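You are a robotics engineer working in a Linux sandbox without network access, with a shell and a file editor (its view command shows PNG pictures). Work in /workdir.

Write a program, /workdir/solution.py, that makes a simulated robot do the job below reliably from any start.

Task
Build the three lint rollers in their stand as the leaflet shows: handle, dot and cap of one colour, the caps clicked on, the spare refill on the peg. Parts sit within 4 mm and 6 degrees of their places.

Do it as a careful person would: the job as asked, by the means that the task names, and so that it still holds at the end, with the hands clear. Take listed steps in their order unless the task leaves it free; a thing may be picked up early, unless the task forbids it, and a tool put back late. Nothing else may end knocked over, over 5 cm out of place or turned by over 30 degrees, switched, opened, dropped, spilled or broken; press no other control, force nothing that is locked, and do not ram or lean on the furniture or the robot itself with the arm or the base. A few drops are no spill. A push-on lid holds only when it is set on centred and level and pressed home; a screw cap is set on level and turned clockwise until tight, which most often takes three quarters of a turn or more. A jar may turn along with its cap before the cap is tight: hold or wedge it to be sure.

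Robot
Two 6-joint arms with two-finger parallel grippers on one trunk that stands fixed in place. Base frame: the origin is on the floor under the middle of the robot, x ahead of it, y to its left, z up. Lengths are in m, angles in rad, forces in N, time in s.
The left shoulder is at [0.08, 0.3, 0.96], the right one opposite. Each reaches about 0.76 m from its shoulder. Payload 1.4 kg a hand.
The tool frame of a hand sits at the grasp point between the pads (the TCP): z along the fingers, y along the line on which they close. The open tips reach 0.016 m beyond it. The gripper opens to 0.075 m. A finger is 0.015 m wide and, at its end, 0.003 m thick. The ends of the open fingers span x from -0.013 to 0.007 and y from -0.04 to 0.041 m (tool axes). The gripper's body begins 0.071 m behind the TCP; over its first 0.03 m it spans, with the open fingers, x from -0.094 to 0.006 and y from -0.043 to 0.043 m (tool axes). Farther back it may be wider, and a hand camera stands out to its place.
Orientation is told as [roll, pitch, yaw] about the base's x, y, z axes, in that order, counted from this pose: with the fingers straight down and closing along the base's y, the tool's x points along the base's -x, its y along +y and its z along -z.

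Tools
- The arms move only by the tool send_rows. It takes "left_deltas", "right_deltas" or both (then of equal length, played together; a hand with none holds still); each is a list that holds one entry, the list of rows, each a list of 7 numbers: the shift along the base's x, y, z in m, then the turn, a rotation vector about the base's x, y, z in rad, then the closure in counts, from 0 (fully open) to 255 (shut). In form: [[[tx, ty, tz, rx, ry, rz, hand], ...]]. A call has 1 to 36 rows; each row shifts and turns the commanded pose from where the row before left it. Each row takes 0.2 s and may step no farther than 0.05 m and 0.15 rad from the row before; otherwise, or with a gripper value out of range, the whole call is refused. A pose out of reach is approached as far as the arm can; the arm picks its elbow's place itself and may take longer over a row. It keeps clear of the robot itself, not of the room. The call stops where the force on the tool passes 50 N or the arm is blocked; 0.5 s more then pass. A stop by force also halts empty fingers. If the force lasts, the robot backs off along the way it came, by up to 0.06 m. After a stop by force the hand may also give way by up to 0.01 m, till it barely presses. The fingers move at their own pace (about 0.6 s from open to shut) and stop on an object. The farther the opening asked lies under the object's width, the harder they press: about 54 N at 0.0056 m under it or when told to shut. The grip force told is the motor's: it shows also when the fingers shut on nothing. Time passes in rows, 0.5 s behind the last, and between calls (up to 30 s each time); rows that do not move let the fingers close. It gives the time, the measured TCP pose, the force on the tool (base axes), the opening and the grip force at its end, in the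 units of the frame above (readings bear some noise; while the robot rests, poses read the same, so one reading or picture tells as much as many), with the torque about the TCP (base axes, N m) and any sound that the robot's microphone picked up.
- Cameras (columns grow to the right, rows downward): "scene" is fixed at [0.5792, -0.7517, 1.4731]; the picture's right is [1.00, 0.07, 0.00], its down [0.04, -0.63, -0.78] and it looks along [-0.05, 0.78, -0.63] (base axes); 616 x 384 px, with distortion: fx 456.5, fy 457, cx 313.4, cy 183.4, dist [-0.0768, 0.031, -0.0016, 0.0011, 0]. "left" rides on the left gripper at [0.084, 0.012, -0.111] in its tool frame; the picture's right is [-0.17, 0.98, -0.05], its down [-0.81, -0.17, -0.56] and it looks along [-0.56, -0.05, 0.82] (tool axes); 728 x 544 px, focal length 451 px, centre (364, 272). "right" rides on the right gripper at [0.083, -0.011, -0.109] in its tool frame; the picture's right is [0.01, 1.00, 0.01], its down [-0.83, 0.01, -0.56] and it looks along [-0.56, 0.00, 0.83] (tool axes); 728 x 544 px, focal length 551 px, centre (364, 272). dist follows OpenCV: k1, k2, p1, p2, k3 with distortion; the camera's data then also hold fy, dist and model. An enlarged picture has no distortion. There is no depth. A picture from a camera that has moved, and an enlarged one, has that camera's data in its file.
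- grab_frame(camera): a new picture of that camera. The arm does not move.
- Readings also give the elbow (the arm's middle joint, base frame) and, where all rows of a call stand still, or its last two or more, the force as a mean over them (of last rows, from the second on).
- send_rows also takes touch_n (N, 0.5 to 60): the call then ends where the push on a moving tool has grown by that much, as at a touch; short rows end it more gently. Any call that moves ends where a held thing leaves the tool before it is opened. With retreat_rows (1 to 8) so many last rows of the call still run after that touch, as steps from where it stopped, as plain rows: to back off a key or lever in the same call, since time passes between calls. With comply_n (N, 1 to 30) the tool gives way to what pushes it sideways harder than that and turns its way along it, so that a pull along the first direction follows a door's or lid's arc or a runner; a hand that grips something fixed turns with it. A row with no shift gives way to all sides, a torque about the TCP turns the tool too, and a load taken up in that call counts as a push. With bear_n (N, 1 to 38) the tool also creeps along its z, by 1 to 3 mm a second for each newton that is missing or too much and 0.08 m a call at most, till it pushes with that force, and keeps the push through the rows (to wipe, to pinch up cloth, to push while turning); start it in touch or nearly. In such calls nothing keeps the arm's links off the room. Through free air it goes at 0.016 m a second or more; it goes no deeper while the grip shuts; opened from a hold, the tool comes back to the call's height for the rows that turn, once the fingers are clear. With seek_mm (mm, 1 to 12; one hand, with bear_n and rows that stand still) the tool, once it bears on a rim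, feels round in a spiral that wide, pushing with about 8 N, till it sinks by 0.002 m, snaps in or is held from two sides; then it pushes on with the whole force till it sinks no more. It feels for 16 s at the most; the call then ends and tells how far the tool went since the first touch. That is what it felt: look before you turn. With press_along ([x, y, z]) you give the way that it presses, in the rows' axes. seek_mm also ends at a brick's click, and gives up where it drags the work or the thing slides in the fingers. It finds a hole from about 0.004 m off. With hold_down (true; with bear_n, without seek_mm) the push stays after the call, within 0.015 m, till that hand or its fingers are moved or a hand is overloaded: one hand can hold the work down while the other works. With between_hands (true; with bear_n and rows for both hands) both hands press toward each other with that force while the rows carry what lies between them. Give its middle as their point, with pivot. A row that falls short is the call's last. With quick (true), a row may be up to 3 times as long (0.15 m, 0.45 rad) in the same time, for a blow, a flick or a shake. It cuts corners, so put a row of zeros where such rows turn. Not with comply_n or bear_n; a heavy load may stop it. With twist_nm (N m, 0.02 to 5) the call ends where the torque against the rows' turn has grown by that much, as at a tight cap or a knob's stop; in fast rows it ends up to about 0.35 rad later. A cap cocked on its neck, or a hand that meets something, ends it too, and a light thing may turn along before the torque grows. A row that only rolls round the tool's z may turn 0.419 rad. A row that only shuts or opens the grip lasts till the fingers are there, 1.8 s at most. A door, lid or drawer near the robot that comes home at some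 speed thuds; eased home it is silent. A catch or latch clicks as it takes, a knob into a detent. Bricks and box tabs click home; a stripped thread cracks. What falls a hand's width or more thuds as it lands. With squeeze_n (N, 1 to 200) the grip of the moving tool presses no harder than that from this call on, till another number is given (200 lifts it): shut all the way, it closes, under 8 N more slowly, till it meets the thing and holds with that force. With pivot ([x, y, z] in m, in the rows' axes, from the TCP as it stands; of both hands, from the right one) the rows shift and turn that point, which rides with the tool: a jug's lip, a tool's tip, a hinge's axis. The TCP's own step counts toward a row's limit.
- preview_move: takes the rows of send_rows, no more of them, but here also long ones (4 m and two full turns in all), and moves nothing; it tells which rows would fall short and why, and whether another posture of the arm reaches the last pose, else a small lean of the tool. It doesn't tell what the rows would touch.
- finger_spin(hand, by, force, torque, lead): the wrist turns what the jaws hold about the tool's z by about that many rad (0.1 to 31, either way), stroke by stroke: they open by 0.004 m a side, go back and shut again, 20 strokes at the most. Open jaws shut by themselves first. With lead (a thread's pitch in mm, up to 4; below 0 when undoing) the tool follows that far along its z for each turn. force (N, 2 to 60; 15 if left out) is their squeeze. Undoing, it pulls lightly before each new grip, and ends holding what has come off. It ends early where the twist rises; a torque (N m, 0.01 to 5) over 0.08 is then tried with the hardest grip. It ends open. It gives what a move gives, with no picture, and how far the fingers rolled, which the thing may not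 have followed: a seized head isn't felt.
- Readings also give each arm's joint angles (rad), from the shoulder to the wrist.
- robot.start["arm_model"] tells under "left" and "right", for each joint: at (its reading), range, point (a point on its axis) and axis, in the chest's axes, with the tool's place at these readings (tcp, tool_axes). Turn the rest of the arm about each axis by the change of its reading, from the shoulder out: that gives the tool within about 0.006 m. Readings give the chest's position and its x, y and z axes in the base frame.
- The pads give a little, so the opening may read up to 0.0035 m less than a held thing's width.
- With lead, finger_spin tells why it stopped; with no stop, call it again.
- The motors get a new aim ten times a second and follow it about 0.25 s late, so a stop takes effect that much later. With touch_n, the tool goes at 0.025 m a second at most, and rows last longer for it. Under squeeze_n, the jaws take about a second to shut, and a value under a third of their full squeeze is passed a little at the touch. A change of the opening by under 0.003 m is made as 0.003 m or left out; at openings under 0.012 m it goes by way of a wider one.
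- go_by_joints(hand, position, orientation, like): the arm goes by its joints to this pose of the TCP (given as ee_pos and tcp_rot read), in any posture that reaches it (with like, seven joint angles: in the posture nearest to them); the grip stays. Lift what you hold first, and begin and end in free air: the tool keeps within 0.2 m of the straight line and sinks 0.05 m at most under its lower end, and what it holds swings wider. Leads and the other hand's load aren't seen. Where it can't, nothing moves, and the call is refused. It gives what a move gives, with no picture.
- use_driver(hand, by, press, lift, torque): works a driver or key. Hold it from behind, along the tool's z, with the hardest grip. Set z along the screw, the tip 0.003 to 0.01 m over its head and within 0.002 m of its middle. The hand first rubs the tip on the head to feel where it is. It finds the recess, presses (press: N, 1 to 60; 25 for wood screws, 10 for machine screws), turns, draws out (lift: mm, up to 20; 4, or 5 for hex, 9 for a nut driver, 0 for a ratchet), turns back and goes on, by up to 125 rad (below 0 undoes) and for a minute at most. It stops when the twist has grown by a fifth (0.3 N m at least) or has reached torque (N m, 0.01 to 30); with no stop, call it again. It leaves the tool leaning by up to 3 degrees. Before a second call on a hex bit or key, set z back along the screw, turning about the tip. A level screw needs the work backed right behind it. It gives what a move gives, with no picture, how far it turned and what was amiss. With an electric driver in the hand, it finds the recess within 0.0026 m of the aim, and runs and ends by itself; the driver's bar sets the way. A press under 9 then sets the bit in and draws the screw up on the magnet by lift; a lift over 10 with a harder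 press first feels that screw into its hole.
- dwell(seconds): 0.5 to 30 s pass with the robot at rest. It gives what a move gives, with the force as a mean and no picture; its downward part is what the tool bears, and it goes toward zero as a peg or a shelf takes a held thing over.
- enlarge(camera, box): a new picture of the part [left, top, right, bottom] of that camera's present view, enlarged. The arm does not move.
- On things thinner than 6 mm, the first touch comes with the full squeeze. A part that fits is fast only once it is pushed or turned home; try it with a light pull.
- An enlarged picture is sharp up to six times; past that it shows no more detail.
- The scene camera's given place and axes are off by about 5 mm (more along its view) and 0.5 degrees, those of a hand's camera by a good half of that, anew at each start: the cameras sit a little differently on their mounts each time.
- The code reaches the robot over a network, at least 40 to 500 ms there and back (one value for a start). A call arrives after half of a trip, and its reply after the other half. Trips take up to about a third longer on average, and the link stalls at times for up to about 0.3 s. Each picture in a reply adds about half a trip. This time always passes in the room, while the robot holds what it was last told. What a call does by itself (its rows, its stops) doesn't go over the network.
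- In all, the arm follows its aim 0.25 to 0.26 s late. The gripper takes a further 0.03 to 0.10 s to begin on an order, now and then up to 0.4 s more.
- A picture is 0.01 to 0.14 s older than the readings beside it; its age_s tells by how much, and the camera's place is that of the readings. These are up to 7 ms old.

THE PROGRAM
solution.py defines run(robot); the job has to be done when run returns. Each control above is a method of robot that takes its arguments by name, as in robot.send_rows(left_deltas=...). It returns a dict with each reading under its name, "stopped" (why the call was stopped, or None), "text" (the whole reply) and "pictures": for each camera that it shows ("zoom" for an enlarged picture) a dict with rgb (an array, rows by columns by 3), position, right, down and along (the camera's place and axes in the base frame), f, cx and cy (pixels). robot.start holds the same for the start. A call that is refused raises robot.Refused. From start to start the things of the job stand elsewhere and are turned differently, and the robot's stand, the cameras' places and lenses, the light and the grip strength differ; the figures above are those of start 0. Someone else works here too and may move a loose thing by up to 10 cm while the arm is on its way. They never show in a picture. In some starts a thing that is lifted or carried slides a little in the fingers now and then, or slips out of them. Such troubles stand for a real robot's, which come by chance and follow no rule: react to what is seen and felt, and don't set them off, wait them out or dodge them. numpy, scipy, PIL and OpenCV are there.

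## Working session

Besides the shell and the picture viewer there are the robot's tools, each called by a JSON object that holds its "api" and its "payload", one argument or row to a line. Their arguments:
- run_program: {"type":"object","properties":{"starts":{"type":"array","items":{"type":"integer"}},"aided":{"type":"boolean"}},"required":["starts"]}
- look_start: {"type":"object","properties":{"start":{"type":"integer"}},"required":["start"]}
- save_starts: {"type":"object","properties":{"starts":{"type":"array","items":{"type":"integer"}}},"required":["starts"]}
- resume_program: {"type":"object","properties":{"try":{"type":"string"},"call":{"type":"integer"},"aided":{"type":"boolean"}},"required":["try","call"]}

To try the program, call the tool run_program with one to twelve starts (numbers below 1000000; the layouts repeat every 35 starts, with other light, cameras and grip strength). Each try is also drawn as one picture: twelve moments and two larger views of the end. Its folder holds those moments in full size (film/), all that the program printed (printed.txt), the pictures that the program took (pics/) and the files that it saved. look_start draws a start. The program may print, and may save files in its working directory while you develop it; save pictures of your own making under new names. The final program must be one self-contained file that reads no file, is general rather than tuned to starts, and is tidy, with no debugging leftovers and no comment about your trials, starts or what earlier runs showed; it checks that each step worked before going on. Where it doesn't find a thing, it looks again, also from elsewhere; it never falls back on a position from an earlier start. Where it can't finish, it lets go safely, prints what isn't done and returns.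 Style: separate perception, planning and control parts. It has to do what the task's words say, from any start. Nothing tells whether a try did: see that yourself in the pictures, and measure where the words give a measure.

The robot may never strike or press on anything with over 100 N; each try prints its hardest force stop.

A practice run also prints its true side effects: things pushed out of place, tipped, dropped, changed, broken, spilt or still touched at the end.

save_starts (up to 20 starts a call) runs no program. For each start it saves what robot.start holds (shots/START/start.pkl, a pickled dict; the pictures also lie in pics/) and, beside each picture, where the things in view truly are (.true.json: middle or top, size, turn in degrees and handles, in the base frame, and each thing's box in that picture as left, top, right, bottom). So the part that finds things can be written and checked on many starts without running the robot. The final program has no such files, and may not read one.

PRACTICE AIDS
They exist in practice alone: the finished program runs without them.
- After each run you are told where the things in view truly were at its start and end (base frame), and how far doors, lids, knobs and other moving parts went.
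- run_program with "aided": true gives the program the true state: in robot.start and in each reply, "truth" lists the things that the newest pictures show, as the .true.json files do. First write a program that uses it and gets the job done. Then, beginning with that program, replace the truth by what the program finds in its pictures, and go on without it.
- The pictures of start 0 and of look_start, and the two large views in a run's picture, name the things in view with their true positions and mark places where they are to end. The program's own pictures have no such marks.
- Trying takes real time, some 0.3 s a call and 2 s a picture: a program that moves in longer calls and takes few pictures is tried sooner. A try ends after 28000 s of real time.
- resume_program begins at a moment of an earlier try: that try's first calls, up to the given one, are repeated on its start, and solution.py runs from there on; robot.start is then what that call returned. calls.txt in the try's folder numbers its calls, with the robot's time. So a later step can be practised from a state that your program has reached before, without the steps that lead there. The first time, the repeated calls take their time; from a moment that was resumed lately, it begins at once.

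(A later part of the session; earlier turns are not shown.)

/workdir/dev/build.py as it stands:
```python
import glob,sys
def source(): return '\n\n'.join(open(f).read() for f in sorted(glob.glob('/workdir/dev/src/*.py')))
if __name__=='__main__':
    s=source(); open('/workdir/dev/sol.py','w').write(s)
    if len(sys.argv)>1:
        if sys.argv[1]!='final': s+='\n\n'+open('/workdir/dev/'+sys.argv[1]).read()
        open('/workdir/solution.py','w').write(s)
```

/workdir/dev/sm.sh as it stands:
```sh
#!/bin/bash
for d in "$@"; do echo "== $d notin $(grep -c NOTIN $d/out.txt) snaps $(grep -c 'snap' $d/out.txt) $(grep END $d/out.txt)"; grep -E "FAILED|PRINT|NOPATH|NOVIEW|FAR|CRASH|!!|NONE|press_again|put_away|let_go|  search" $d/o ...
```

```bash
cd /workdir; cp -r dev/src dev/src_030; python3 dev/build.py final; dev/sm.sh runs/030_*
```

```text
== runs/030_start210 notin 0 snaps 3 [682 2104s] END real 3736 cpu 297 done 13 MB 278
[74 250s] !! DROPPED 0 at [-5. 13. 16.]
[76 253s] PRINT the left handle: it left the tool
[76 253s]   search 
[123 422s] PRINT the left handle: no longer in place: cap
[123 422s]   search 
[330 1081s] !! DROPPED 5 at [-8. -3. 12.]
[332 1084s] PRINT the right drum: it left the tool
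[332 1084s]   search 
[420 1356s] !! None thud
[420 1356s] !! DROPPED 7 at [ -6. -30.  17.]
[422 1361s] PRINT the middle refill: it left the tool
[422 1361s]   search 
[541 1712s] PRINT the middle cap: no longer in place: cap
[541 1712s]   search 
[598 1862s] !! None thud
[598 1862s] !! DROPPED 11 at [-7. -3. 25.]
[600 1865s] PRINT the right cap: it left the tool
[600 1865s]   search 
== runs/030_start212 notin 0 snaps 3 [672 2089s] END real 3680 cpu 213 done 13 MB 254
[96 318s] !! DROPPED 0 at [-7. 13. 19.]
[98 321s] PRINT the left handle: it left the tool
[98 321s]   search 
[248 798s] !! None thud
[248 798s] !! DROPPED 4 at [-7.  4. 28.]
[250 802s] PRINT the middle drum: it left the tool
[250 802s]   search 
[319 1049s] PRINT the right drum: no longer in place: drum
[319 1049s]   search 
[403 1312s] !! stopped in row 7 (right hand): the held thing left the tool; the commanded pose is now the measured one None
[404 1313s] PRINT the right arm stopped (stopped in row 7 (right hand): the held thing left the tool; the commanded pose is now th
[405 1317s] PRINT the middle refill: the refill slipped out of the fingers
[405 1317s]   search 
[456 1467s] !! DROPPED 8 at [ -7. -20.  11.]
[458 1472s] PRINT the right refill: it left the tool
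[458 1472s]   search 
[548 1732s] !! DROPPED 10 at [-9. 19.  6.]
[550 1734s] PRINT the middle cap: it left the tool
[550 1734s]   search 
== runs/030_start213 notin 0 snaps 3 [690 2195s] END real 4484 cpu 562 done 13 MB 263
[116 423s] !! DROPPED 0 at [-9.  1. 16.]
[118 425s] PRINT the left handle: it left the tool
[118 425s]   search 
[323 1148s] !! DROPPED 4 at [-8.  3. 12.]
[325 1150s] PRINT the middle drum: it left the tool
[325 1150s]   search 
[456 1537s] !! DROPPED 7 at [-8. -1. 10.]
[458 1541s] PRINT the middle refill: it left the tool
[458 1541s]   search 
[607 1957s] !! None thud
[607 1957s] !! DROPPED 11 at [-5. -4. 27.]
[609 1959s] PRINT the right cap: it left the tool
[609 1959s]   search 
== runs/030_start215 notin 0 snaps 3 [633 1841s] END real 3337 cpu 172 done 13 MB 259
[167 521s] !! None thud
[167 521s] !! DROPPED 2 at [ 0. -3. 24.]
[169 523s] PRINT the right handle: it left the tool
[169 523s]   search 
[203 630s] PRINT the right handle: the handle was not seen in the hand
[315 961s] !! None thud
[315 961s] !! DROPPED 5 at [-6. -3. 30.]
[317 964s] PRINT the right drum: it left the tool
[317 964s]   search 
[369 1121s] !! DROPPED 6 at [-8. -2. 11.]
[371 1126s] PRINT the left refill: it left the tool
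[371 1126s]   search 
[482 1442s] !! DROPPED 9 at [-8.  8. 10.]
[484 1444s] PRINT the left cap: it left the tool
[484 1444s]   search 
== runs/030_start219 notin 0 snaps 3 [794 2570s] END real 4936 cpu 575 done 13 MB 419
[102 350s] !! None thud
[102 350s] !! DROPPED 0 at [-7. 10. 27.]
[104 353s] PRINT the left handle: it left the tool
[104 353s]   search 
[174 628s] PRINT the left handle: its part is nowhere to be seen
[174 628s] FAILED the left handle
[281 961s] !! None thud
[281 961s] !! DROPPED 5 at [-0. -4. 28.]
[283 964s] PRINT the right drum: it left the tool
[283 964s]   search 
[367 1256s] !! DROPPED 8 at [ -8. -17.  11.]
[369 1262s] PRINT the right refill: it left the tool
[369 1262s]   search 
[427 1442s] !! None thud
[427 1442s] !! DROPPED 10 at [-8.  3. 28.]
[429 1444s] PRINT the middle cap: it left the tool
[429 1444s]   search 
[498 1652s] PRINT the middle cap: its part is nowhere to be seen
[498 1652s] FAILED the middle cap
[722 2359s]   search 
== runs/030_start220 notin 0 snaps 3 [786 2644s] END real 5209 cpu 828 done 13 MB 419
[160 525s] !! None thud
[160 525s] !! DROPPED 2 at [-5. -4. 27.]
[162 527s] PRINT the right handle: it left the tool
[162 527s]   search 
[232 804s] PRINT the right handle: its part is nowhere to be seen
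[232 804s] FAILED the right handle
[301 1014s] !! stopped in row 20 (right hand): the held thing left the tool; the commanded pose is now the measured one thud
[302 1015s] PRINT the right arm stopped (stopped in row 20 (right hand): the held thing left the tool; the commanded pose is now t
[303 1018s] PRINT the left refill: the refill slipped out of the fingers
[303 1018s]   search 
[385 1315s] !! None thud
[385 1315s] !! DROPPED 7 at [-3.  5. 32.]
[387 1320s] PRINT the middle refill: it left the tool
[387 1320s]   search 
[418 1427s] PRINT the middle refill: no longer in place: handle
[418 1427s]   search 
[449 1551s] PRINT the left cap: the cap has shifted
[470 1603s] PRINT the left cap: a pose is out of reach
[473 1620s] !! DROPPED 9 at [ -4. -10.  11.]
[475 1622s] PRINT the left cap: it left the tool
[475 1622s]   search 
[515 1745s] !! stopped in row 10 (right hand): the arm was blocked; the commanded pose is now the measured one snap
[516 1746s] PRINT the right arm stopped (stopped in row 10 (right hand): the arm was blocked; the commanded pose is now the measur
[593 1980s] PRINT the right handle: no longer in place: handle
[593 1980s]   search 
== runs/030_start223 notin 0 snaps 3 [692 2187s] END real 4082 cpu 477 done 13 MB 409
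[134 427s] !! DROPPED 1 at [-8.  4. 20.]
[136 429s] PRINT the middle handle: it left the tool
[136 429s]   search 
[206 698s] PRINT the middle handle: its part is nowhere to be seen
[206 698s] FAILED the middle handle
[291 955s] !! None thud
[291 955s] !! DROPPED 5 at [ -5. -20.  15.]
[293 958s] PRINT the right drum: it left the tool
[293 958s]   search 
[585 1865s] !! None thud
[585 1865s] !! DROPPED 7 at [-8.  4. 29.]
[587 1870s] PRINT the middle refill: it left the tool
[587 1870s]   search 
[644 2047s] !! DROPPED 10 at [-8.  5. 10.]
[646 2049s] PRINT the middle cap: it left the tool
[646 2049s]   search 
== runs/030_start227 notin 0 snaps 3 [640 1932s] END real 3759 cpu 294 done 13 MB 296
[31 100s]   search 
[133 417s] !! DROPPED 1 at [-7. 19. 15.]
[135 420s] PRINT the middle handle: it left the tool
[135 420s]   search 
[273 862s] !! DROPPED 4 at [-9. -4. 11.]
[275 865s] PRINT the middle drum: it left the tool
[275 865s]   search 
[327 1013s]   NOVIEW left
[329 1024s]     travel right 1 [ -9.4   5.9 -15.2] FAR
[329 1024s]   NOVIEW left
[329 1024s] PRINT the right drum: no longer in place: refill
[329 1024s]   search 
[373 1174s] !! None thud
[373 1174s] !! DROPPED 6 at [-7. 13. 38.]
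[375 1179s] PRINT the left refill: it left the tool
[375 1179s]   search 
[523 1608s] !! None thud
[523 1608s] !! DROPPED 10 at [-9.  3. 14.]
[525 1610s] PRINT the middle cap: it left the tool
[525 1610s]   search 
== runs/030_start232 notin 0 snaps 3 [590 1803s] END real 3235 cpu 191 done 13 MB 234
[116 376s] !! DROPPED 1 at [-8.  6. 16.]
[118 378s] PRINT the middle handle: it left the tool
[118 378s]   search 
[237 754s] !! DROPPED 4 at [ -9. -10.  11.]
[239 757s] PRINT the middle drum: it left the tool
[239 757s]   search 
[345 1084s]   NOPATH left [ 1.117  0.897  1.187 -0.252  1.543  0.004]
[388 1244s] !! DROPPED 8 at [-8. -6. 11.]
[390 1249s] PRINT the right refill: it left the tool
[390 1249s]   search 
[506 1565s] !! None thud
[506 1565s] !! DROPPED 11 at [-9.  7. 20.]
[508 1567s] PRINT the right cap: it left the tool
[508 1567s]   search 
== runs/030_start237 notin 0 snaps 3 [848 2755s] END real 4510 cpu 508 done 12 MB 421
[139 449s] !! DROPPED 2 at [-7. 21. 15.]
[141 451s] PRINT the right handle: it left the tool
[141 451s]   search 
[223 702s] !! None thud
[223 702s] !! DROPPED 4 at [-7.  5. 22.]
[225 705s] PRINT the middle drum: it left the tool
[225 705s]   search 
[309 971s] !! None thud
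[309 971s] !! DROPPED 6 at [-8. 10. 30.]
[310 972s] !! None thud, thud
[311 976s] PRINT the left refill: it left the tool
[311 976s]   search 
[489 1541s] !! DROPPED 9 at [-11.  -8.  10.]
[491 1543s] PRINT the left cap: it left the tool
[491 1543s]   search 
[663 2086s]   search 
[720 2265s] PRINT the spare refill: its part is nowhere to be seen
[720 2265s] FAILED the spare refill
[725 2312s]   search 
[781 2485s] PRINT the spare refill: its part is nowhere to be seen
[781 2485s] FAILED the spare refill
[786 2532s]   search 
[842 2703s] PRINT the spare refill: its part is nowhere to be seen
[842 2703s] FAILED the spare refill
[848 2755s] PRINT Not done: the spare refill
== runs/030_start240 notin 0 snaps 3 [669 2283s] END real 4331 cpu 293 done 13 MB 403
[144 468s] !! DROPPED 2 at [-7. 20. 15.]
[146 471s] PRINT the right handle: it left the tool
[146 471s]   search 
[232 787s] !! DROPPED 4 at [-8.  0. 11.]
[234 790s] PRINT the middle drum: it left the tool
[234 790s]   search 
[372 1255s] !! DROPPED 7 at [-7.  4. 17.]
[374 1261s] PRINT the middle refill: it left the tool
[374 1261s]   search 
[514 1810s] !! DROPPED 9 at [-9. 10.  7.]
[516 1812s] PRINT the left cap: it left the tool
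[516 1812s]   search 
== runs/030_start243 notin 0 snaps 3 [589 1986s] END real 3660 cpu 195 done 13 MB 262
[138 483s] !! None thud
[138 483s] !! DROPPED 2 at [-8. -3. 27.]
[140 486s] PRINT the right handle: it left the tool
[140 486s]   search 
[230 808s] !! None thud
[230 808s] !! DROPPED 4 at [-5.  3. 29.]
[232 811s] PRINT the middle drum: it left the tool
[232 811s]   search 
[330 1143s]   NOPATH left [ 1.107  0.832  1.225 -0.096  1.496 -0.047]
[346 1218s] !! DROPPED 7 at [ -8. -14.  10.]
[348 1223s] PRINT the middle refill: it left the tool
[348 1223s]   search 
[539 1820s] !! DROPPED 12 at [ -8. -15.  11.]
[541 1825s] PRINT the spare refill: it left the tool
[541 1825s]   search 
```

```bash
cd /workdir; cat dev/src/f_scout.py; cat dev/mont.py; dev/sh.sh 030_start219 100 180 "travel" 170 | head -120
```

```text
# ======================================================================================================
# Skills: looking about
# ======================================================================================================

# Turn from the arm's own direction, elevation and roll (rad), distance (m).
CALIBRATION_VIEWS = ((0, 0.9, 0, 0.42), (0.5, 1.0, 0.7, 0.34), (-0.5, 1.0, -0.7, 0.34), (-0.6, 0.6, 1.2, 0.33),
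                     (0, 0.5, 0, 0.36), (0.6, 0.6, -1.2, 0.33), (0, 1.2, 0, 0.25))
# A point in the board's frame (m) and the turn from the arm's own direction (rad).
SURVEY_VIEWS = ((0.12, -0.25, 0.4), (0.04, -0.27, 0), (0.12, -0.25, -0.4), (-0.08, -0.27, -0.5), (-0.1, -0.12, 0.3),
                (0.04, -0.03, 0), (-0.1, 0.05, 0), (-0.08, 0.17, -0.3), (0.04, 0.17, -0.4), (-0.05, 0.27, 0),
                (-0.05, 0.27, 0.5))


class Scout:
    """Takes the cameras to where they see what is to be known."""

    def __init__(self, robot, world, driver):
        self.robot, self.world, self.driver = robot, world, driver
        self.dots = [[] for _ in DOTS]  # their tints
        self.last_seen = None  # the point on the table under a part that has just been lost

    def picture(self, arm):
        return Picture(self.world, arm.side, self.robot.grab_frame(camera=arm.side)["pictures"][arm.side])

    def scene_picture(self, target, span):
        """The scene camera's view of so wide a span round the target, or None if it is out of view."""
        scene, seen = self.robot.start["pictures"]["scene"], local(self.world.camera("scene"), target)
        size = np.array(np.shape(scene["rgb"])[1::-1])
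        pixel = scene["f"] * seen[:2] / seen[2] + (scene["cx"], scene["cy"])
        if np.any(abs(pixel - size / 2) > 0.52 * size):
            return None
        half = size * np.clip(scene["f"] * span / seen[2] / size[1], 1 / 6, 0.9) / 2
        middle = pixel.clip(half, size - half)
        reply = self.robot.enlarge(camera="scene", box=np.r_[middle - half, middle + half].astype(int).tolist())
        return Picture(self.world, "scene", reply["pictures"]["zoom"])

    def view(self, arm, target, turn=0.0, **wishes):
        """A picture of the target, turned by so much from the arm's own direction; None if the arm has no view."""
        posture = plan_view(self.world, arm, target, turn, **wishes)
        return self.picture(arm) if posture is not None and self.driver.reach(arm, posture) else None

    def study(self, *pictures):
        """Corrects the world by the pictures. Returns the bodies that were seen."""
        seen = []
        for picture in filter(None, pictures):
            picture.locate(self.world)
            seen += observe(self.world, picture)
        return seen

    def look(self, *arms):
        """Looks with each of these hands from where it is."""
        return self.study(*map(self.picture, arms))

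    def free_arm_near(self, point):
        return min(self.world.arms.values(),
                   key=lambda arm: len(self.world.carried(arm)) + length(arm.kinematics.points[0] - point))

    def look_for_stand(self):
        world = self.world
        for ahead, aside, arm in itertools.product((0.11, 0, 0.23), (0, 0.15), world.arms.values()):
            if not world.carried(arm):
                self.driver.rest(world.other(arm))
                target = between_arms(world) + (ahead, aside * np.sign(arm.kinematics.points[1, 1]), -0.3)
                picture = self.view(arm, target, elevation=1.0, distance=0.42)
                if picture and sight_stand(world, picture) and world.stand in self.study(picture):
                    return
        raise Impasse("the stand is nowhere to be seen")

    def calibrate(self):
        """Looks at the stand from many postures, which tells the errors of the arms and their cameras."""
        world = self.world
        self.look_for_stand()
        for arm in world.arms.values():
            self.driver.rest(world.other(arm))
            for turn, elevation, roll, distance in CALIBRATION_VIEWS:
                middle = world.stand.pose[:3, 3]
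                picture = self.view(arm, middle, turn, elevation=elevation, roll=roll, distance=distance)
                if picture and np.trace(world.doubt(world.stand, arm.side, middle)[:3, :3]) > 0.008 ** 2:
                    sight_stand(world, picture)
                if self.study(picture):
                    world.board = world.stand.pose
                    for dot, tint in dot_tints(world, picture).items():
                        self.dots[dot].append(tint)
        if not all(self.dots):
            raise Setback("the stand's dots were not all seen")

    def search(self):
        """Looks for the missing parts: first round the place where one was lost, then all over the table."""
        world, pictures, rounds = self.world, [], []
        if self.last_seen is not None:
            rounds.append([(self.last_seen, turn, 1.05) for turn in (0.5, 0, -0.5)])
        for sign, elevation, size in ((1, 1.05, 1), (-1, 0.8, 1.4)):
            rounds.append([(transform(world.board, size * np.array([[x, y, 0]]))[0], sign * turn, elevation)
                           for x, y, turn in SURVEY_VIEWS])
        for views in rounds:
            for arm in world.arms.values():
                self.driver.rest(arm)
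            try:
                world.searching = True
                for picture in filter(None, self.survey(views)):
                    self.study(picture)
                    pictures.append(picture)
            finally:
                world.searching = False
            find_parts(world, pictures)
            if not missing_kinds(world):
                break
        self.last_seen = None

    def survey(self, views):
        for arm, group in itertools.groupby(views, lambda view: self.free_arm_near(view[0])):
            for target, turn, elevation in group:
                yield self.view(arm, target, turn, elevation=elevation, distance=0.42)
            self.driver.rest(arm)
        for target, _, _ in views[1::4]:
            yield self.scene_picture(target, 0.42)

    def is_there(self, body):
        """Looks at a body from up to three sides."""
        target = self.world.place(body)[:3, 3]
        arm = self.free_arm_near(target)
        for turn, elevation in ((0, 0.8), (0.6, 0.5), (-0.6, 1.0)):
            if body in self.study(self.view(arm, target, turn, elevation=elevation, distance=0.3)):
                return True
            self.driver.rest(self.world.other(arm))
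        return False

    def check(self, bodies):
        """Makes sure that these bodies are where they are thought to be."""
        gone = []
        for body in bodies:
            if body.misses and not self.is_there(body):
                gone.append(body.kind)
                if body is self.world.stand:
                    self.look_for_stand()
                else:
                    self.lose(body)
        if gone:
            raise Setback("no longer in place: " + ", ".join(gone))

    def lose(self, body):
        self.last_seen = self.world.place(body)[:3, 3] * [1, 1, 0] + self.world.board[2, 3] * Z
        self.world.bodies.remove(body)
import sys
from PIL import Image
def mont(files,out,cols,scale=1.0):
    ims=[Image.open(f).convert('RGB') if isinstance(f,str) else Image.fromarray(f) for f in files]
    if scale!=1: ims=[i.resize((int(i.size[0]*scale),int(i.size[1]*scale)),Image.LANCZOS) for i in ims]
    w=max(i.size[0] for i in ims);h=max(i.size[1] for i in ims)
    rows=(len(ims)+cols-1)//cols
    o=Image.new('RGB',(w*cols,h*rows))
    for k,i in enumerate(ims):o.paste(i,((k%cols)*w,(k//cols)*h))
    o.save(out)
if __name__=='__main__':
    mont(sys.argv[4:],sys.argv[1],int(sys.argv[2]),float(sys.argv[3]))
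[102 350s] !! None thud
[102 350s] !! DROPPED 0 at [-7. 10. 27.]
[104 353s] PRINT the left handle: it left the tool
[104 353s] search 
[106 362s] view left head -12 elev 50 d 0.42
[108 367s] pic left s0 h7 h9 r1 r2 d5 d6 d13 c10 c11 c12
[108 367s] view left head -24 elev 50 d 0.42
[110 372s] pic left s0 h7 h9 r1 r2 r3 d5 d6 d13 c10 c11 c12
[110 372s] view left head -48 elev 50 d 0.42
[112 376s] pic left s0 h7 h9 r1 r2 r3 r4 d5 c10 c11 c12
[114 382s] pic scene s0 h7 h9 d5
[114 382s] found s0[ 0.54 -0.054 0.756] r1[ 0.528 -0.283 0.803] r2[ 0.555 -0.355 0.803] r3[ 0.431 -0.365 0.803] r4[ 0.375 -0.386 0.802] d5[ 0.437 -0.216 0.802] d6[
[114 382s] view right head 12 elev 40 d 0.42
[116 416s] pic right s0 r1 r2 r3 d5 d6 d13 c12
[116 416s] view right head 0 elev 50 d 0.42
[118 420s] pic right s0 r1 r2 r3 r4 d5 d6 c12
[118 420s] view right head -24 elev 40 d 0.42
[120 425s] pic right s0 r1 r2 r3 d5 d6 d13
[120 425s] view right head -36 elev 50 d 0.42
[122 430s] pic right s0 r1 r2 r3 r4 d5 d13 c12
[122 430s] view right head 36 elev 50 d 0.42
[124 436s] pic right s0 h7 h9 r1 r2 r3 r4 d5 d6 d13 c10 c11 c12
[124 436s] view right head 24 elev 40 d 0.42
[126 441s] pic right s0 h7 h9 r1 r2 d5 d6 d13 c10 c11 c12
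[127 447s] view left head -36 elev 50 d 0.42
[129 452s] pic left s0 h7 h9 r1 r2 r3 r4 d5 c10 c11 c12
[129 452s] view left head -36 elev 50 d 0.42
[131 457s] pic left s0 h7 h9 r1 r2 r3 d5 d6 c10 c11 c12
[131 457s] view left head -36 elev 40 d 0.42
[133 462s] pic left s0 h7 h9 r1 r2 d5 d6 d13 c10 c11 c12
[133 462s] view left head -12 elev 50 d 0.42
[135 466s] pic left s0 h7 h9 d13 c10 c11
[135 466s] view left head 12 elev 50 d 0.42
[137 471s] pic left s0 h7 h9 c10 c11
[139 476s] pic scene s0 r1 r2 r3 r4 d5 d6 d13
[140 476s] pic scene s0 h7 r1 r2 r3 r4 d5 d6 d13
[141 476s] pic scene h7 h9
[141 476s] found s0[ 0.54 -0.054 0.756] r1[ 0.529 -0.284 0.803] r2[ 0.555 -0.354 0.803] r3[ 0.431 -0.365 0.803] r4[ 0.375 -0.386 0.802] d5[ 0.437 -0.216 0.802] d6[
[141 476s] view right head -24 elev 40 d 0.42
[143 513s] pic right r1 r2 d6 d13
[143 513s] view right head -12 elev 50 d 0.42
[145 518s] pic right r1 r2 r3 r4 d5 d6 d13
[145 518s] view right head 0 elev 40 d 0.42
[147 522s] pic right r1 r2 d6 d13
[147 522s] view right head 12 elev 50 d 0.42
[149 528s] pic right s0 r2 r3 r4 d5 c10 c12
[149 528s] view right head 0 elev 50 d 0.42
[151 536s] pic right s0 h7 r2 r3 r4 d5 d13 c10 c11 c12
[151 536s] view right head 24 elev 40 d 0.42
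[153 542s] pic right s0 h7 h9 r1 r2 d5 d6 d13 c10 c11 c12
[154 548s] view left head -36 elev 50 d 0.42
[156 553s] pic left s0 h7 h9 r1 r2 r3 r4 d5 c10 c11 c12
[156 553s] view left head -0 elev 50 d 0.42
[158 558s] pic left s0 h7 h9 d13 c10 c11 c12
[158 558s] view left head 12 elev 40 d 0.42
[160 564s] pic left s0 h7 h9
[160 564s] view left head 12 elev 50 d 0.42
[162 569s] pic left s0 h7 h9
[162 569s] view left head -24 elev 50 d 0.42
[164 574s] pic left s0 h7 h9 d13 c10 c11
[166 580s] pic scene s0 r1 r2 r3 r4 d5 d6 d13
[167 580s] pic scene s0 h7 r1 r2 r3 r4 d5 d6 d13
[168 580s] pic scene h7 h9
[168 580s] found s0[ 0.54 -0.054 0.756] r1[ 0.529 -0.284 0.803] r2[ 0.555 -0.354 0.803] r3[ 0.431 -0.365 0.803] r4[ 0.375 -0.386 0.802] d5[ 0.437 -0.216 0.802] d6[
[168 580s] is_there h14
[168 580s] view left head -24 elev 40 d 0.30
[170 617s] pic left s0 h7 h9 r1 d6 d13 c12 MISS h14:0.17
[170 617s] view left head -0 elev 30 d 0.30
[172 622s] pic left s0 h7 h9 d13 MISS h14:0.19
[172 622s] view left head -48 elev 40 d 0.30
[174 628s] pic left s0 r1 r2 r3 d5 d6 d13 c10 c12 MISS h14:0.11
[174 628s] PRINT the left handle: its part is nowhere to be seen
[174 628s] FAILED the left handle
[174 628s] FILL the middle handle
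[174 628s] plan h9 left cost 2.1 take 1.2 put 0.7 pitch -3 h 13 rel 0.01 GOAL
[178 637s] pic scene h7 h9
[178 637s] pic left h7 h9
[178 637s] grasp 
[179 641s] slide [-0.1 -0.5 -0.7] F [-7.9, 1.3, -0.8]
[180 641s] pic left h7 h9
[180 641s] settle [ 0.3 -0.1 1.6]
```

```bash
cd /workdir; cat dev/src/c_vision.py
```

```text
# ======================================================================================================
# Perception: pictures
# ======================================================================================================

def sample(image, pixels):
    return cv2.remap(image, pixels.astype(np.float32), None, cv2.INTER_LINEAR, borderMode=cv2.BORDER_CONSTANT)


class Picture:
    """An undistorted picture, with the camera's and the arms' places when it was taken."""

    def __init__(self, world, camera, data):
        self.camera, self.rgb = camera, np.asarray(data["rgb"], np.uint8)
        self.focal, self.centre = data["f"], np.array([data["cx"], data["cy"]]) - 0.5
        if data.get("dist") is not None:
            lens, ideal = (np.array([[self.focal, 0, self.centre[0]], [0, focal, self.centre[1]], [0, 0, 1]])
                           for focal in (data.get("fy", self.focal), self.focal))
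            self.rgb = cv2.undistort(self.rgb, lens, np.array(data["dist"]), None, ideal)
        self.size = np.array(self.rgb.shape[1::-1])
        self.logs = np.log(cv2.GaussianBlur(self.rgb.astype(np.float32), (0, 0), 0.7) + 25)
        self.fields = {}
        self.locate(world)

    def locate(self, world):
        self.pose = world.camera(self.camera)
        self.eye = self.pose[:3, 3]
        self.hands = [(arm.tool(), arm.opening) for arm in world.arms.values()]
        self.balls = np.concatenate([arm.balls(arm.joints, hand_balls(0, arm.bracket)[2 * len(FINGER_BALLS):])
                                     for side, arm in world.arms.items() if side != self.camera])

    def project(self, points):
        """Pixels, depths, and whether each point is in the picture."""
        seen = local(self.pose, points)
        depth = np.maximum(seen[..., 2], 1e-3)
        pixels = self.focal * seen[..., :2] / depth[..., None] + self.centre
        return pixels, depth, (depth > 0.03) & np.all((pixels > 4) & (pixels < self.size - 5), axis=-1)

    def rays(self, pixels):
        return np.c_[(pixels - self.centre) / self.focal, np.ones(len(pixels))] @ self.pose[:3, :3].T

    def robot_hides(self, points):
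        rays, centres = points - self.eye, self.balls[:, :3] - self.eye
        along = (unit(rays) @ centres.T).clip(0, length(rays)[:, None])
        hidden = (length(centres - along[..., None] * unit(rays)[:, None]) < self.balls[:, 3] + 0.003).any(axis=1)
        for tool, opening in self.hands:
            hidden |= hand_hides(local(tool, self.eye), local(tool, points), opening, 0.002)
        return hidden

    def edge_match(self, pixels, normals, level):
        """From 1 for a clear edge across each normal to -1 for one along it, with 2 ** level pixels of blur."""
        if level not in self.fields:
            image = self.logs - 0.6 * self.logs.mean(axis=2, keepdims=True)
            for _ in range(level):
                image = cv2.pyrDown(image)
            gx, gy = cv2.Scharr(image, -1, 1, 0) / 32, cv2.Scharr(image, -1, 0, 1) / 32
            xx, yy, xy = ((a * b).sum(axis=2) for a, b in ((gx, gx), (gy, gy), (gx, gy)))
            self.fields[level] = np.dstack([xx - yy, 2 * xy]) / (xx + yy + 0.018 ** 2)[..., None]
        found, (nx, ny) = sample(self.fields[level], pixels / 2 ** level), np.moveaxis(normals, -1, 0)
        return found[..., 0] * (nx * nx - ny * ny) + found[..., 1] * 2 * nx * ny

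    def nearest_edges(self, pixels, normals, reach):
        """Offset and contrast of the likeliest edge along each normal."""
        steps = np.arange(-np.ceil(reach) - 2, np.ceil(reach) + 2.1, 0.5)
        line = pixels[:, None] + steps[:, None] * normals[:, None]
        colours = np.mean([np.exp(sample(self.logs, line + k * normals[:, None, ::-1] * [-1, 1]))
                           for k in (-1.5, 0, 1.5)], axis=0)
        change = colours[:, 2:] - colours[:, :-2]
        change = length(change - 0.5 * change.mean(axis=2, keepdims=True))
        before, middle, after = change[:, :-2], change[:, 1:-1], change[:, 2:]
        contrast = np.where((middle >= before) & (middle > after), middle / colours[:, 2:-2].mean(axis=2), 0)
        offsets = steps[2:-2] + (0.25 * (before - after) / np.minimum(before - 2 * middle + after, -1e-6)).clip(-1, 1)
        best = np.arange(len(pixels)), (contrast / (contrast + 0.06) * np.exp(-(offsets / reach) ** 2)).argmax(axis=1)
        return offsets[best], contrast[best]


class Outline:
    """The lines that a shape at some place makes in a picture.

    They move with eight numbers: the shape's twist, a change of its scale and a swelling in pixels.
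    """

    def __init__(self, picture, shape, place, scale, screens=None, spacing=5):
        eye = local(place, picture.eye) / scale
        step = max(0.0015, spacing * length(eye) / picture.focal)
        points, tangents, normals = np.concatenate([surface.contour(eye, step) for surface in shape.surfaces], axis=1)
        keep = ~np.any([surface.hides(eye, points + 2e-4 * normals) for surface in shape.surfaces], axis=0)
        levers, tangents, normals = (vectors[keep] @ place[:3, :3].T for vectors in (points * scale, tangents, normals))
        pixels, depths, keep = picture.project(place[:3, 3] + levers)
        if screens is None:
            keep[:] = True
        else:
            points = place[:3, 3] + levers + 5e-4 * normals
            keep &= ~picture.robot_hides(points)
            for other, frame in screens:
                for surface in other.surfaces:
                    keep &= ~surface.hides(local(frame, picture.eye) / scale, local(frame, points) / scale)
        self.share = keep.mean()
        self.levers, self.pixels, depths = levers[keep], pixels[keep], depths[keep, None, None]
        axes = picture.pose[:3, :3].T
        flow = (picture.focal * axes[:2] - (self.pixels - picture.centre)[..., None] * axes[2]) / depths
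        across = unit(np.einsum("nij,nj->ni", flow, tangents[keep]))[:, ::-1] * [1, -1]
        self.normals = across * np.where(np.einsum("ni,nij,nj->n", across, flow, normals[keep]) < 0, -1, 1)[:, None]
        self.is_rim = abs(np.sum(normals[keep] * unit(picture.eye - place[:3, 3] - self.levers), axis=1)) < 0.2
        self.motion = np.dstack([flow, np.cross(self.levers[:, None], flow),
                                 np.einsum("nij,nj->ni", flow, self.levers / scale), self.normals])
        self.slopes = np.einsum("ni,nij->nj", self.normals, self.motion)

    def __len__(self):
        return len(self.pixels)


@dataclass
class Sighting:
    """A fitted outline as a measurement of its eight numbers (see World.update)."""
    information: np.ndarray
    pull: np.ndarray
    quality: float  # the part of the outline that lies on edges
    share: float  # the part of the outline that is in view
    colour: np.ndarray

    def posterior(self, covariance):
        covariance = np.linalg.solve(np.eye(8) + covariance @ self.information, covariance)
        return covariance @ self.pull, covariance

    def blurred(self, noise):
        factor = np.linalg.inv(np.eye(8) + self.information @ noise)
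        return replace(self, information=factor @ self.information, pull=factor @ self.pull)

    def evidence(self, covariance):
        return (self.pull @ self.posterior(covariance)[0]
                - np.linalg.slogdet(np.eye(8) + covariance @ self.information)[1]) / 2


def coarse_fit(picture, outline, covariance):
    """The likeliest move of the outline, by random search from blurred to sharp edges."""
    random, pick = np.random.default_rng(0), slice(None, None, 1 + len(outline) // 90)
    pixels, normals, motion = outline.pixels[pick], outline.normals[pick], outline.motion[pick]
    metric, precision = outline.slopes.T @ outline.slopes / len(outline), np.linalg.inv(covariance)
    top = int(np.clip(np.log2(np.sqrt(np.trace(metric @ covariance))) - 0.5, 1, 3))
    moves, proposal = np.zeros((1, 8)), 1.5 * covariance
    for level in [top, *range(top, 0, -1), 1, 0]:
        steps = random.normal(size=(1500 if len(moves) == 1 else 400, 8)) @ np.linalg.cholesky(proposal).T
        moves = np.r_[moves, np.resize(moves, steps.shape) + steps * random.uniform(0.2, 1, (len(steps), 1))]
        match = picture.edge_match(pixels + np.tensordot(moves, motion, (1, 2)), normals, level).mean(axis=1)
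        moves = moves[np.argsort(0.004 * np.sum(moves @ precision * moves, axis=1) - match)[:20]]
        proposal = np.linalg.inv(3 * precision + metric / (0.5 * 2 ** level) ** 2)
    return moves[0]


MODEL_NOISE = np.diag(np.r_[spread(0.2, 0.15), 0.004, 0.4] ** 2)
FEWEST_POINTS = 14


def fine_fit(picture, shape, place, scale, covariance, screens, move):
    """Draws the outline, moved by so much, onto the nearest edges."""
    for reach in (4, 2.5, 1.5):
        outline = Outline(picture, shape, nudged(place, move[:6]), scale + move[6], screens)
        if len(outline) < FEWEST_POINTS:
            return None
        pixels = outline.pixels + move[7] * outline.normals
        offsets, contrast = picture.nearest_edges(pixels, outline.normals, reach)
        match = picture.edge_match((pixels + offsets[:, None] * outline.normals)[None], outline.normals, 0)[0]
        targets = offsets + outline.slopes @ move
        for tolerance in reach * np.array([0.7, 0.5, 0.35, 0.35]):
            near = 1 / (1 + ((targets - outline.slopes @ move) / tolerance) ** 2) ** 2
            weights = near * (match > 0) * contrast ** 2 / (contrast ** 2 + 0.04 ** 2) / 0.5 ** 2
            information, pull = outline.slopes.T * weights @ outline.slopes, outline.slopes.T * weights @ targets
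            move = np.linalg.solve(np.linalg.inv(covariance) + information, pull)
    quality = np.mean((abs(targets - outline.slopes @ move) < 1) & (match > 0.15))
    inner = (pixels - 2.2 * outline.normals)[outline.is_rim if outline.is_rim.sum() > 5 else slice(None)]
    colour = np.median(sample(picture.rgb, inner[None])[0], axis=0)
    return Sighting(information, pull, quality, outline.share, colour).blurred(MODEL_NOISE)


def fit(picture, shape, place, scale, covariance, screens):
    """Fits the shape at this place or, failing that, near it. None if too little of it would be in view."""
    covariance = covariance + MODEL_NOISE
    outline = Outline(picture, shape, place, scale, screens)
    if len(outline) < FEWEST_POINTS or outline.share < 0.15:
        return None
    sightings = [fine_fit(picture, shape, place, scale, covariance, screens, np.zeros(8))]
    if not sightings[0] or sightings[0].quality < 0.9:
        sightings.append(fine_fit(picture, shape, place, scale, covariance, screens,
                                  coarse_fit(picture, outline, covariance)))
    return max(filter(None, sightings), key=lambda found: found.quality + 0.04 * (found is sightings[0]), default=None)


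def screens_for(world, picture, place, shape, without=None):
    """The shapes and places of the bodies that may hide some of this one."""
    screens, towards = [], place[:3, 3] - picture.eye
    for body in world.present():
        frame = world.place(body)
        other = frame[:3, 3] - picture.eye
        span = 1.2 * (shape.reach / length(towards) + body.shape.reach / length(other))
        if body is not without and (angle_between(towards, other) < span or length(other) < 1.5 * body.shape.reach):
            screens.append((body.shape, frame))
    return screens


def tint_of(colours):
    """The colour without its brightness."""
    logs = np.log(np.asarray(colours, np.float32) + 25)
    return logs - logs.mean(axis=-1, keepdims=True)


def may_be(kind, colours):
    """Whether a part of this kind can have these colours, under any light."""
    strength, brightness = length(tint_of(colours)), np.mean(colours, axis=-1)
    if kind in ("handle", "cap"):
        return (strength > 0.14) | (brightness < 90)
    return (strength < 0.32) & (brightness > 50 if kind == "refill" else brightness < 140)


def slack_of(body):
    """How far a body may have shifted unnoticed."""
    if body.kind == "stand":
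        return spread((3, 3, 0.3), (0.1, 0.1, 1))
    return spread(4, 5) if isinstance(body.carrier, Arm) else spread(2, 2)


def is_in_view(world, picture, body):
    """False for a body that is outside the picture, and for a drum that is inside its refill."""
    if body.kind == "drum" and isinstance(body.carrier, Body) and world.carried(body.carrier, "refill"):
        return False
    pixel, depth, _ = picture.project(world.place(body)[:3, 3])
    return np.all(abs(pixel - picture.size / 2) < picture.size / 2 + picture.focal * body.shape.reach / depth)


def observe_body(world, picture, body):
    """Corrects the world by the body's outline in the picture. Tells whether it was seen."""
    place = world.place(body)
    matrix = np.zeros((8, len(world.covariance)))
    matrix[:6] = world.sensitivity(body, place[:3, 3]) - world.sensitivity(picture.camera, place[:3, 3])
    matrix[6, world.scale_slot] = 1
    unmoved, slack = matrix @ world.covariance @ matrix.T, matrix[:, body.slots] * slack_of(body)
    moved = unmoved + slack @ slack.T
    screens = screens_for(world, picture, place, body.shape, body)
    sighting = fit(picture, body.shape, place, world.scale, moved, screens)
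    if sighting is None:
        return False
    is_near = body is world.stand or isinstance(body.carrier, Arm) and body.carrier.side == picture.camera
    is_plain = sighting.share > (0.3 if is_near else 0.52)
    if sighting.quality < (0.6 if may_be(body.kind, sighting.colour) else 0.8):
        body.misses += is_plain
        return False
    if sighting.evidence(moved) > sighting.evidence(unmoved) + 2:
        if not is_plain or sighting.quality < 0.72:
            return False
        world.loosen(body.slots, slack_of(body))
    world.update(matrix, sighting.information, sighting.pull)
    picture.locate(world)
    body.misses = 0
    body.tints.append(tint_of(sighting.colour))
    return True


def observe(world, picture):
    """Corrects the world by all that the picture shows, and returns the bodies that were seen."""
    bodies = [body for kind in ("stand", "handle", "refill", "drum", "cap") for body in world.present(kind)]
    built = {body: body.misses for body in bodies if body is world.stand or isinstance(body.carrier, Body)}
    seen = [body for body in bodies if is_in_view(world, picture, body) and observe_body(world, picture, body)]
    if sum(body.misses > before for body, before in built.items()) >= max(2, len(built.keys() & seen)):
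        world.stand.misses += 2  # it may have been moved with all that is on it
    return seen


def coloured_spots(picture):
    """Pixel and largest width of each small, strongly coloured oval."""
    spots = []
    strength = length(picture.logs - picture.logs.mean(axis=2, keepdims=True))
    for threshold in (0.6, 0.45, 0.33, 0.24, 0.17):
        for contour in cv2.findContours(np.uint8(strength > threshold), cv2.RETR_LIST, cv2.CHAIN_APPROX_NONE)[0]:
            area = -cv2.contourArea(contour, oriented=True)
            if 30 < area < 3000:
                centre, widths, _ = cv2.fitEllipse(contour)
                is_new = all(length(np.subtract(centre, spot[:2])) > 5 for spot in spots)
                if is_new and area > 0.9 * np.pi / 4 * widths[0] * widths[1] and min(widths) > 0.3 * max(widths):
                    spots.append((*centre, max(widths)))
    return np.reshape(spots, (-1, 3))


def find_stand(world, picture):
    """The stand's pose as this picture alone tells it, from three evenly spaced dots in a row."""
    spots = coloured_spots(picture)
    rays = picture.rays(spots[:, :2])
    depths = 1 / np.maximum(-rays[:, 2], 0.1)
    points, widths = rays * depths[:, None], spots[:, 2] / picture.focal * depths
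    best, shape, dots = (0.65, None), SHAPES["stand"], DOTS * MM * world.scale
    for first, last in itertools.permutations(range(len(spots)), 2):
        row, middle = points[first] - points[last], (points[first] + points[last]) / 2
        size = length(dots[0] - dots[2]) / length(row)
        between = length(points - middle).argmin()
        are_dots = np.all(abs(size * widths[[first, between, last]] - 0.015) < 0.004)
        if are_dots and size * length(points[between] - middle) < 0.005:
            place = pose(picture.eye + size * middle, np.c_[np.cross(unit(row), Z), unit(row), Z]) @ pose(-dots[1])
            sighting = fit(picture, shape, place, world.scale, np.diag(np.r_[spread(3, 4), 0.01, 0] ** 2), [])
            if sighting and sighting.quality > best[0]:
                best = sighting.quality, place
    return best[1]


def sight_stand(world, picture):
    """Brings the estimate near enough to the stand in this picture for its outline to be fitted."""
    place = find_stand(world, picture)
    if place is None:
        return False
    if world.stand is None:
        world.stand, world.board = world.add("stand", place, spread(60, (0.05, 0.05, 10))), place
    elif world.stand.misses and not world.searching:
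        world.stand.pose = pose([*place[:2, 3], world.stand.pose[2, 3]], place[:3, :3])
        world.loosen(world.stand.slots, spread((20, 20, 0), (0, 0, 5)))
    for dot in DOTS[::2]:
        found, expected = transform(place, dot[None] * MM * world.scale)[0], world.on_stand(dot)
        across = aligned(picture.pose, unit(found - picture.eye))[:3, :2].T
        matrix = (world.sensitivity(world.stand, expected) - world.sensitivity(picture.camera, expected))[:3]
        found = transform(world.camera(picture.camera) @ invert(picture.pose), found[None])[0]
        world.assume(across @ matrix, across @ (found - expected), 0.003)
    picture.locate(world)
    return True


def resting_ways(world, kind, fallen):
    """The axes and the height of the middle with which a part rests as it was set out, or when it has fallen."""
    shape = SHAPES[kind]
    if kind == "handle":
        yaws, tilt, height = (range(0, 360, 6), 82, 22.8 * MM) if fallen else (range(-15, 16, 5), 90, 24.5 * MM)
    elif not fallen:
        yaws, tilt, height = [0], 0, shape.top
    else:
        yaws, tilt, height = ([0], 180, shape.top) if kind == "cap" else (range(0, 180, 10), 90, shape.radius)
    ways = [world.board[:3, :3] @ rotation(yaw * DEG * Z) @ rotation(tilt * DEG * Y) for yaw in yaws]
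    return ways, height * world.scale


def candidates(world, pictures, kind, fallen):
    """Places on the table where the part's outline best meets edges in all the pictures."""
    shape, (ways, height) = SHAPES[kind], resting_ways(world, kind, fallen)
    step = 0.004 if len(ways) == 1 else 0.006
    cells = np.mgrid[-0.042:0.042:step, -0.042:0.042:step, 0:1].reshape(3, -1).T
    scored = []
    for tile in np.mgrid[-0.22:0.3:0.084, -0.52:0.5:0.084, 0:1].reshape(3, -1).T:
        centres = transform(world.board, tile + cells)
        centres[:, 2] = world.support_height(centres) + height
        views, votes = [], 0
        for picture in pictures:
            pixels, _, shown = picture.project(centres)
            if shown.any():
                shown &= ~picture.robot_hides(centres)
                views.append((picture, shown))
                votes += shown * (may_be(kind, sample(picture.rgb, pixels[None])[0]) - 0.3)
        chosen = np.flatnonzero((votes > 0) & ((tile + cells)[:, :2] < LEAFLET_CORNER).any(axis=1))
        for axes in ways if len(chosen) else ():
            total, weight = np.zeros(len(chosen)), 1.5
            for picture, shown in views:
                if shown[chosen].any():
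                    outline = Outline(picture, shape, pose(centres[chosen].mean(axis=0), axes), world.scale, spacing=8)
                    pixels, _, inside = picture.project(centres[chosen, None] + outline.levers)
                    total += shown[chosen] * (inside * picture.edge_match(pixels, outline.normals, 2)).mean(axis=1)
                    weight += shown[chosen] * inside.mean(axis=1)
            scored += [(score, centre, axes) for score, centre in zip(total / weight, centres[chosen]) if score > 0.1]
    places = []
    for _, centre, axes in sorted(scored, key=lambda entry: -entry[0])[:3000]:
        if len(places) < 16 and all(length(place[:3, 3] - centre) > 0.018 for place in places):
            places.append(pose(centre, axes))
    return places


def confirm(world, pictures, kind, place):
    """Fits a candidate to all the pictures. Gives its place and tints, or None if they do not show such a part."""
    shape, camera_doubt = SHAPES[kind], np.diag(np.r_[spread(1.2, 0.3), 0.005, 0] ** 2)
    screens = {picture: screens_for(world, picture, place, shape) for picture in pictures}
    shares = {picture: Outline(picture, shape, place, world.scale, screens[picture]).share for picture in pictures}
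    covariance, votes, tints = np.diag(np.r_[spread((5, 5, 3), 6), 0, 0] ** 2), 0, []
    for picture in sorted(pictures, key=shares.get, reverse=True)[:7]:
        sighting = fit(picture, shape, place, world.scale, covariance + camera_doubt, screens[picture])
        if sighting and sighting.quality > 0.7 and may_be(kind, sighting.colour):
            move, covariance = sighting.blurred(camera_doubt).posterior(covariance)
            place, votes = nudged(place, move[:6]), votes + sighting.share
            tints.append(tint_of(sighting.colour))
        elif sighting:
            votes -= sighting.share * (0.7 if sighting.quality < 0.55 else 0.2)
        if votes < -1.5:
            break
    return (place, tints) if votes > 1.2 else None


def is_taken(world, kind, place):
    """Whether a known body is in the way of a part at this place."""
    axis = transform(place, np.outer(np.linspace(-0.7, 0.7, 9) * SHAPES[kind].top, Z))
    for body in world.present():
        points = local(world.place(body), axis)[:, None] / world.scale
        x, y, bottom, top, radius = body.shape.hull.T
        near = np.hypot(points[..., 0] - x, points[..., 1] - y) < radius + SHAPES[kind].hull[:, 4].min() / 2
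        if (near & (points[..., 2] > bottom) & (points[..., 2] < top)).any():
            return True
    return False


KIT = {"refill": 4, "drum": 3, "handle": 3, "cap": 3}


def missing_kinds(world):
    return [kind for kind, count in KIT.items() if len(world.present(kind)) < count]


def find_parts(world, pictures):
    """Adds the missing parts that the pictures show."""
    for fallen in (False, True):
        pending = [(kind, place) for kind in missing_kinds(world)
                   for place in candidates(world, pictures, kind, fallen)]
        for kind, place in 2 * pending:  # a part may pass only when it is known what hides some of it
            if kind in missing_kinds(world) and not is_taken(world, kind, place):
                found = confirm(world, pictures, kind, place)
                if found and not is_taken(world, kind, found[0]):
                    world.add(kind, found[0], spread(1.5, 1)).tints = found[1]


def dot_tints(world, picture):
    """The tints of those of the stand's dots that the picture shows."""
    dots = np.array([world.on_stand(dot) for dot in DOTS])
    pixels, _, shown = picture.project(dots)
    tints = tint_of(sample(picture.rgb, pixels[None])[0])
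    return {dot: tints[dot] for dot in np.flatnonzero(shown & ~picture.robot_hides(dots))}


def parts_by_dot(world, kind, dots):
    """Shares out the known parts of a kind among the dots, given by their tints, so that the colours agree best."""
    parts = world.present(kind)
    misfit = [[length(np.mean(part.tints, axis=0) - np.mean(dot, axis=0)) ** 2 for dot in dots] for part in parts]
    order = min(itertools.permutations(range(len(dots)), len(parts)),
                key=lambda order: sum(row[dot] for row, dot in zip(misfit, order)))
    return dict(zip(order, parts))
```

```bash
cd /workdir; ls runs/030_start220/ov | sed -n 1,400p | awk '$0>="0160" && $0<="0172"'; ls runs/030_start223/ov | awk '$0>="0134" && $0<="0146"';  ls runs/030_start219/ov | awk '$0>="0427" && $0<="0440"'; python3 dev/mont.py dev/m.png 2 0.95 runs/030_start219/ov/0110.jpg runs/030_start220/ov/$(ls runs/030_start220/ov | awk '$0>="0163"' | sed -n 2p) runs/030_start223/ov/$(ls runs/030_start223/ov | awk '$0>="0137"' | sed -n 2p) runs/030_start219/ov/$(ls runs/030_start219/ov | awk '$0>="0430"' | sed -n 2p)
```

```text
0166.jpg
0168.jpg
0170.jpg
0140.jpg
0142.jpg
0144.jpg
0432.jpg
0434.jpg
0436.jpg
0438.jpg
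```

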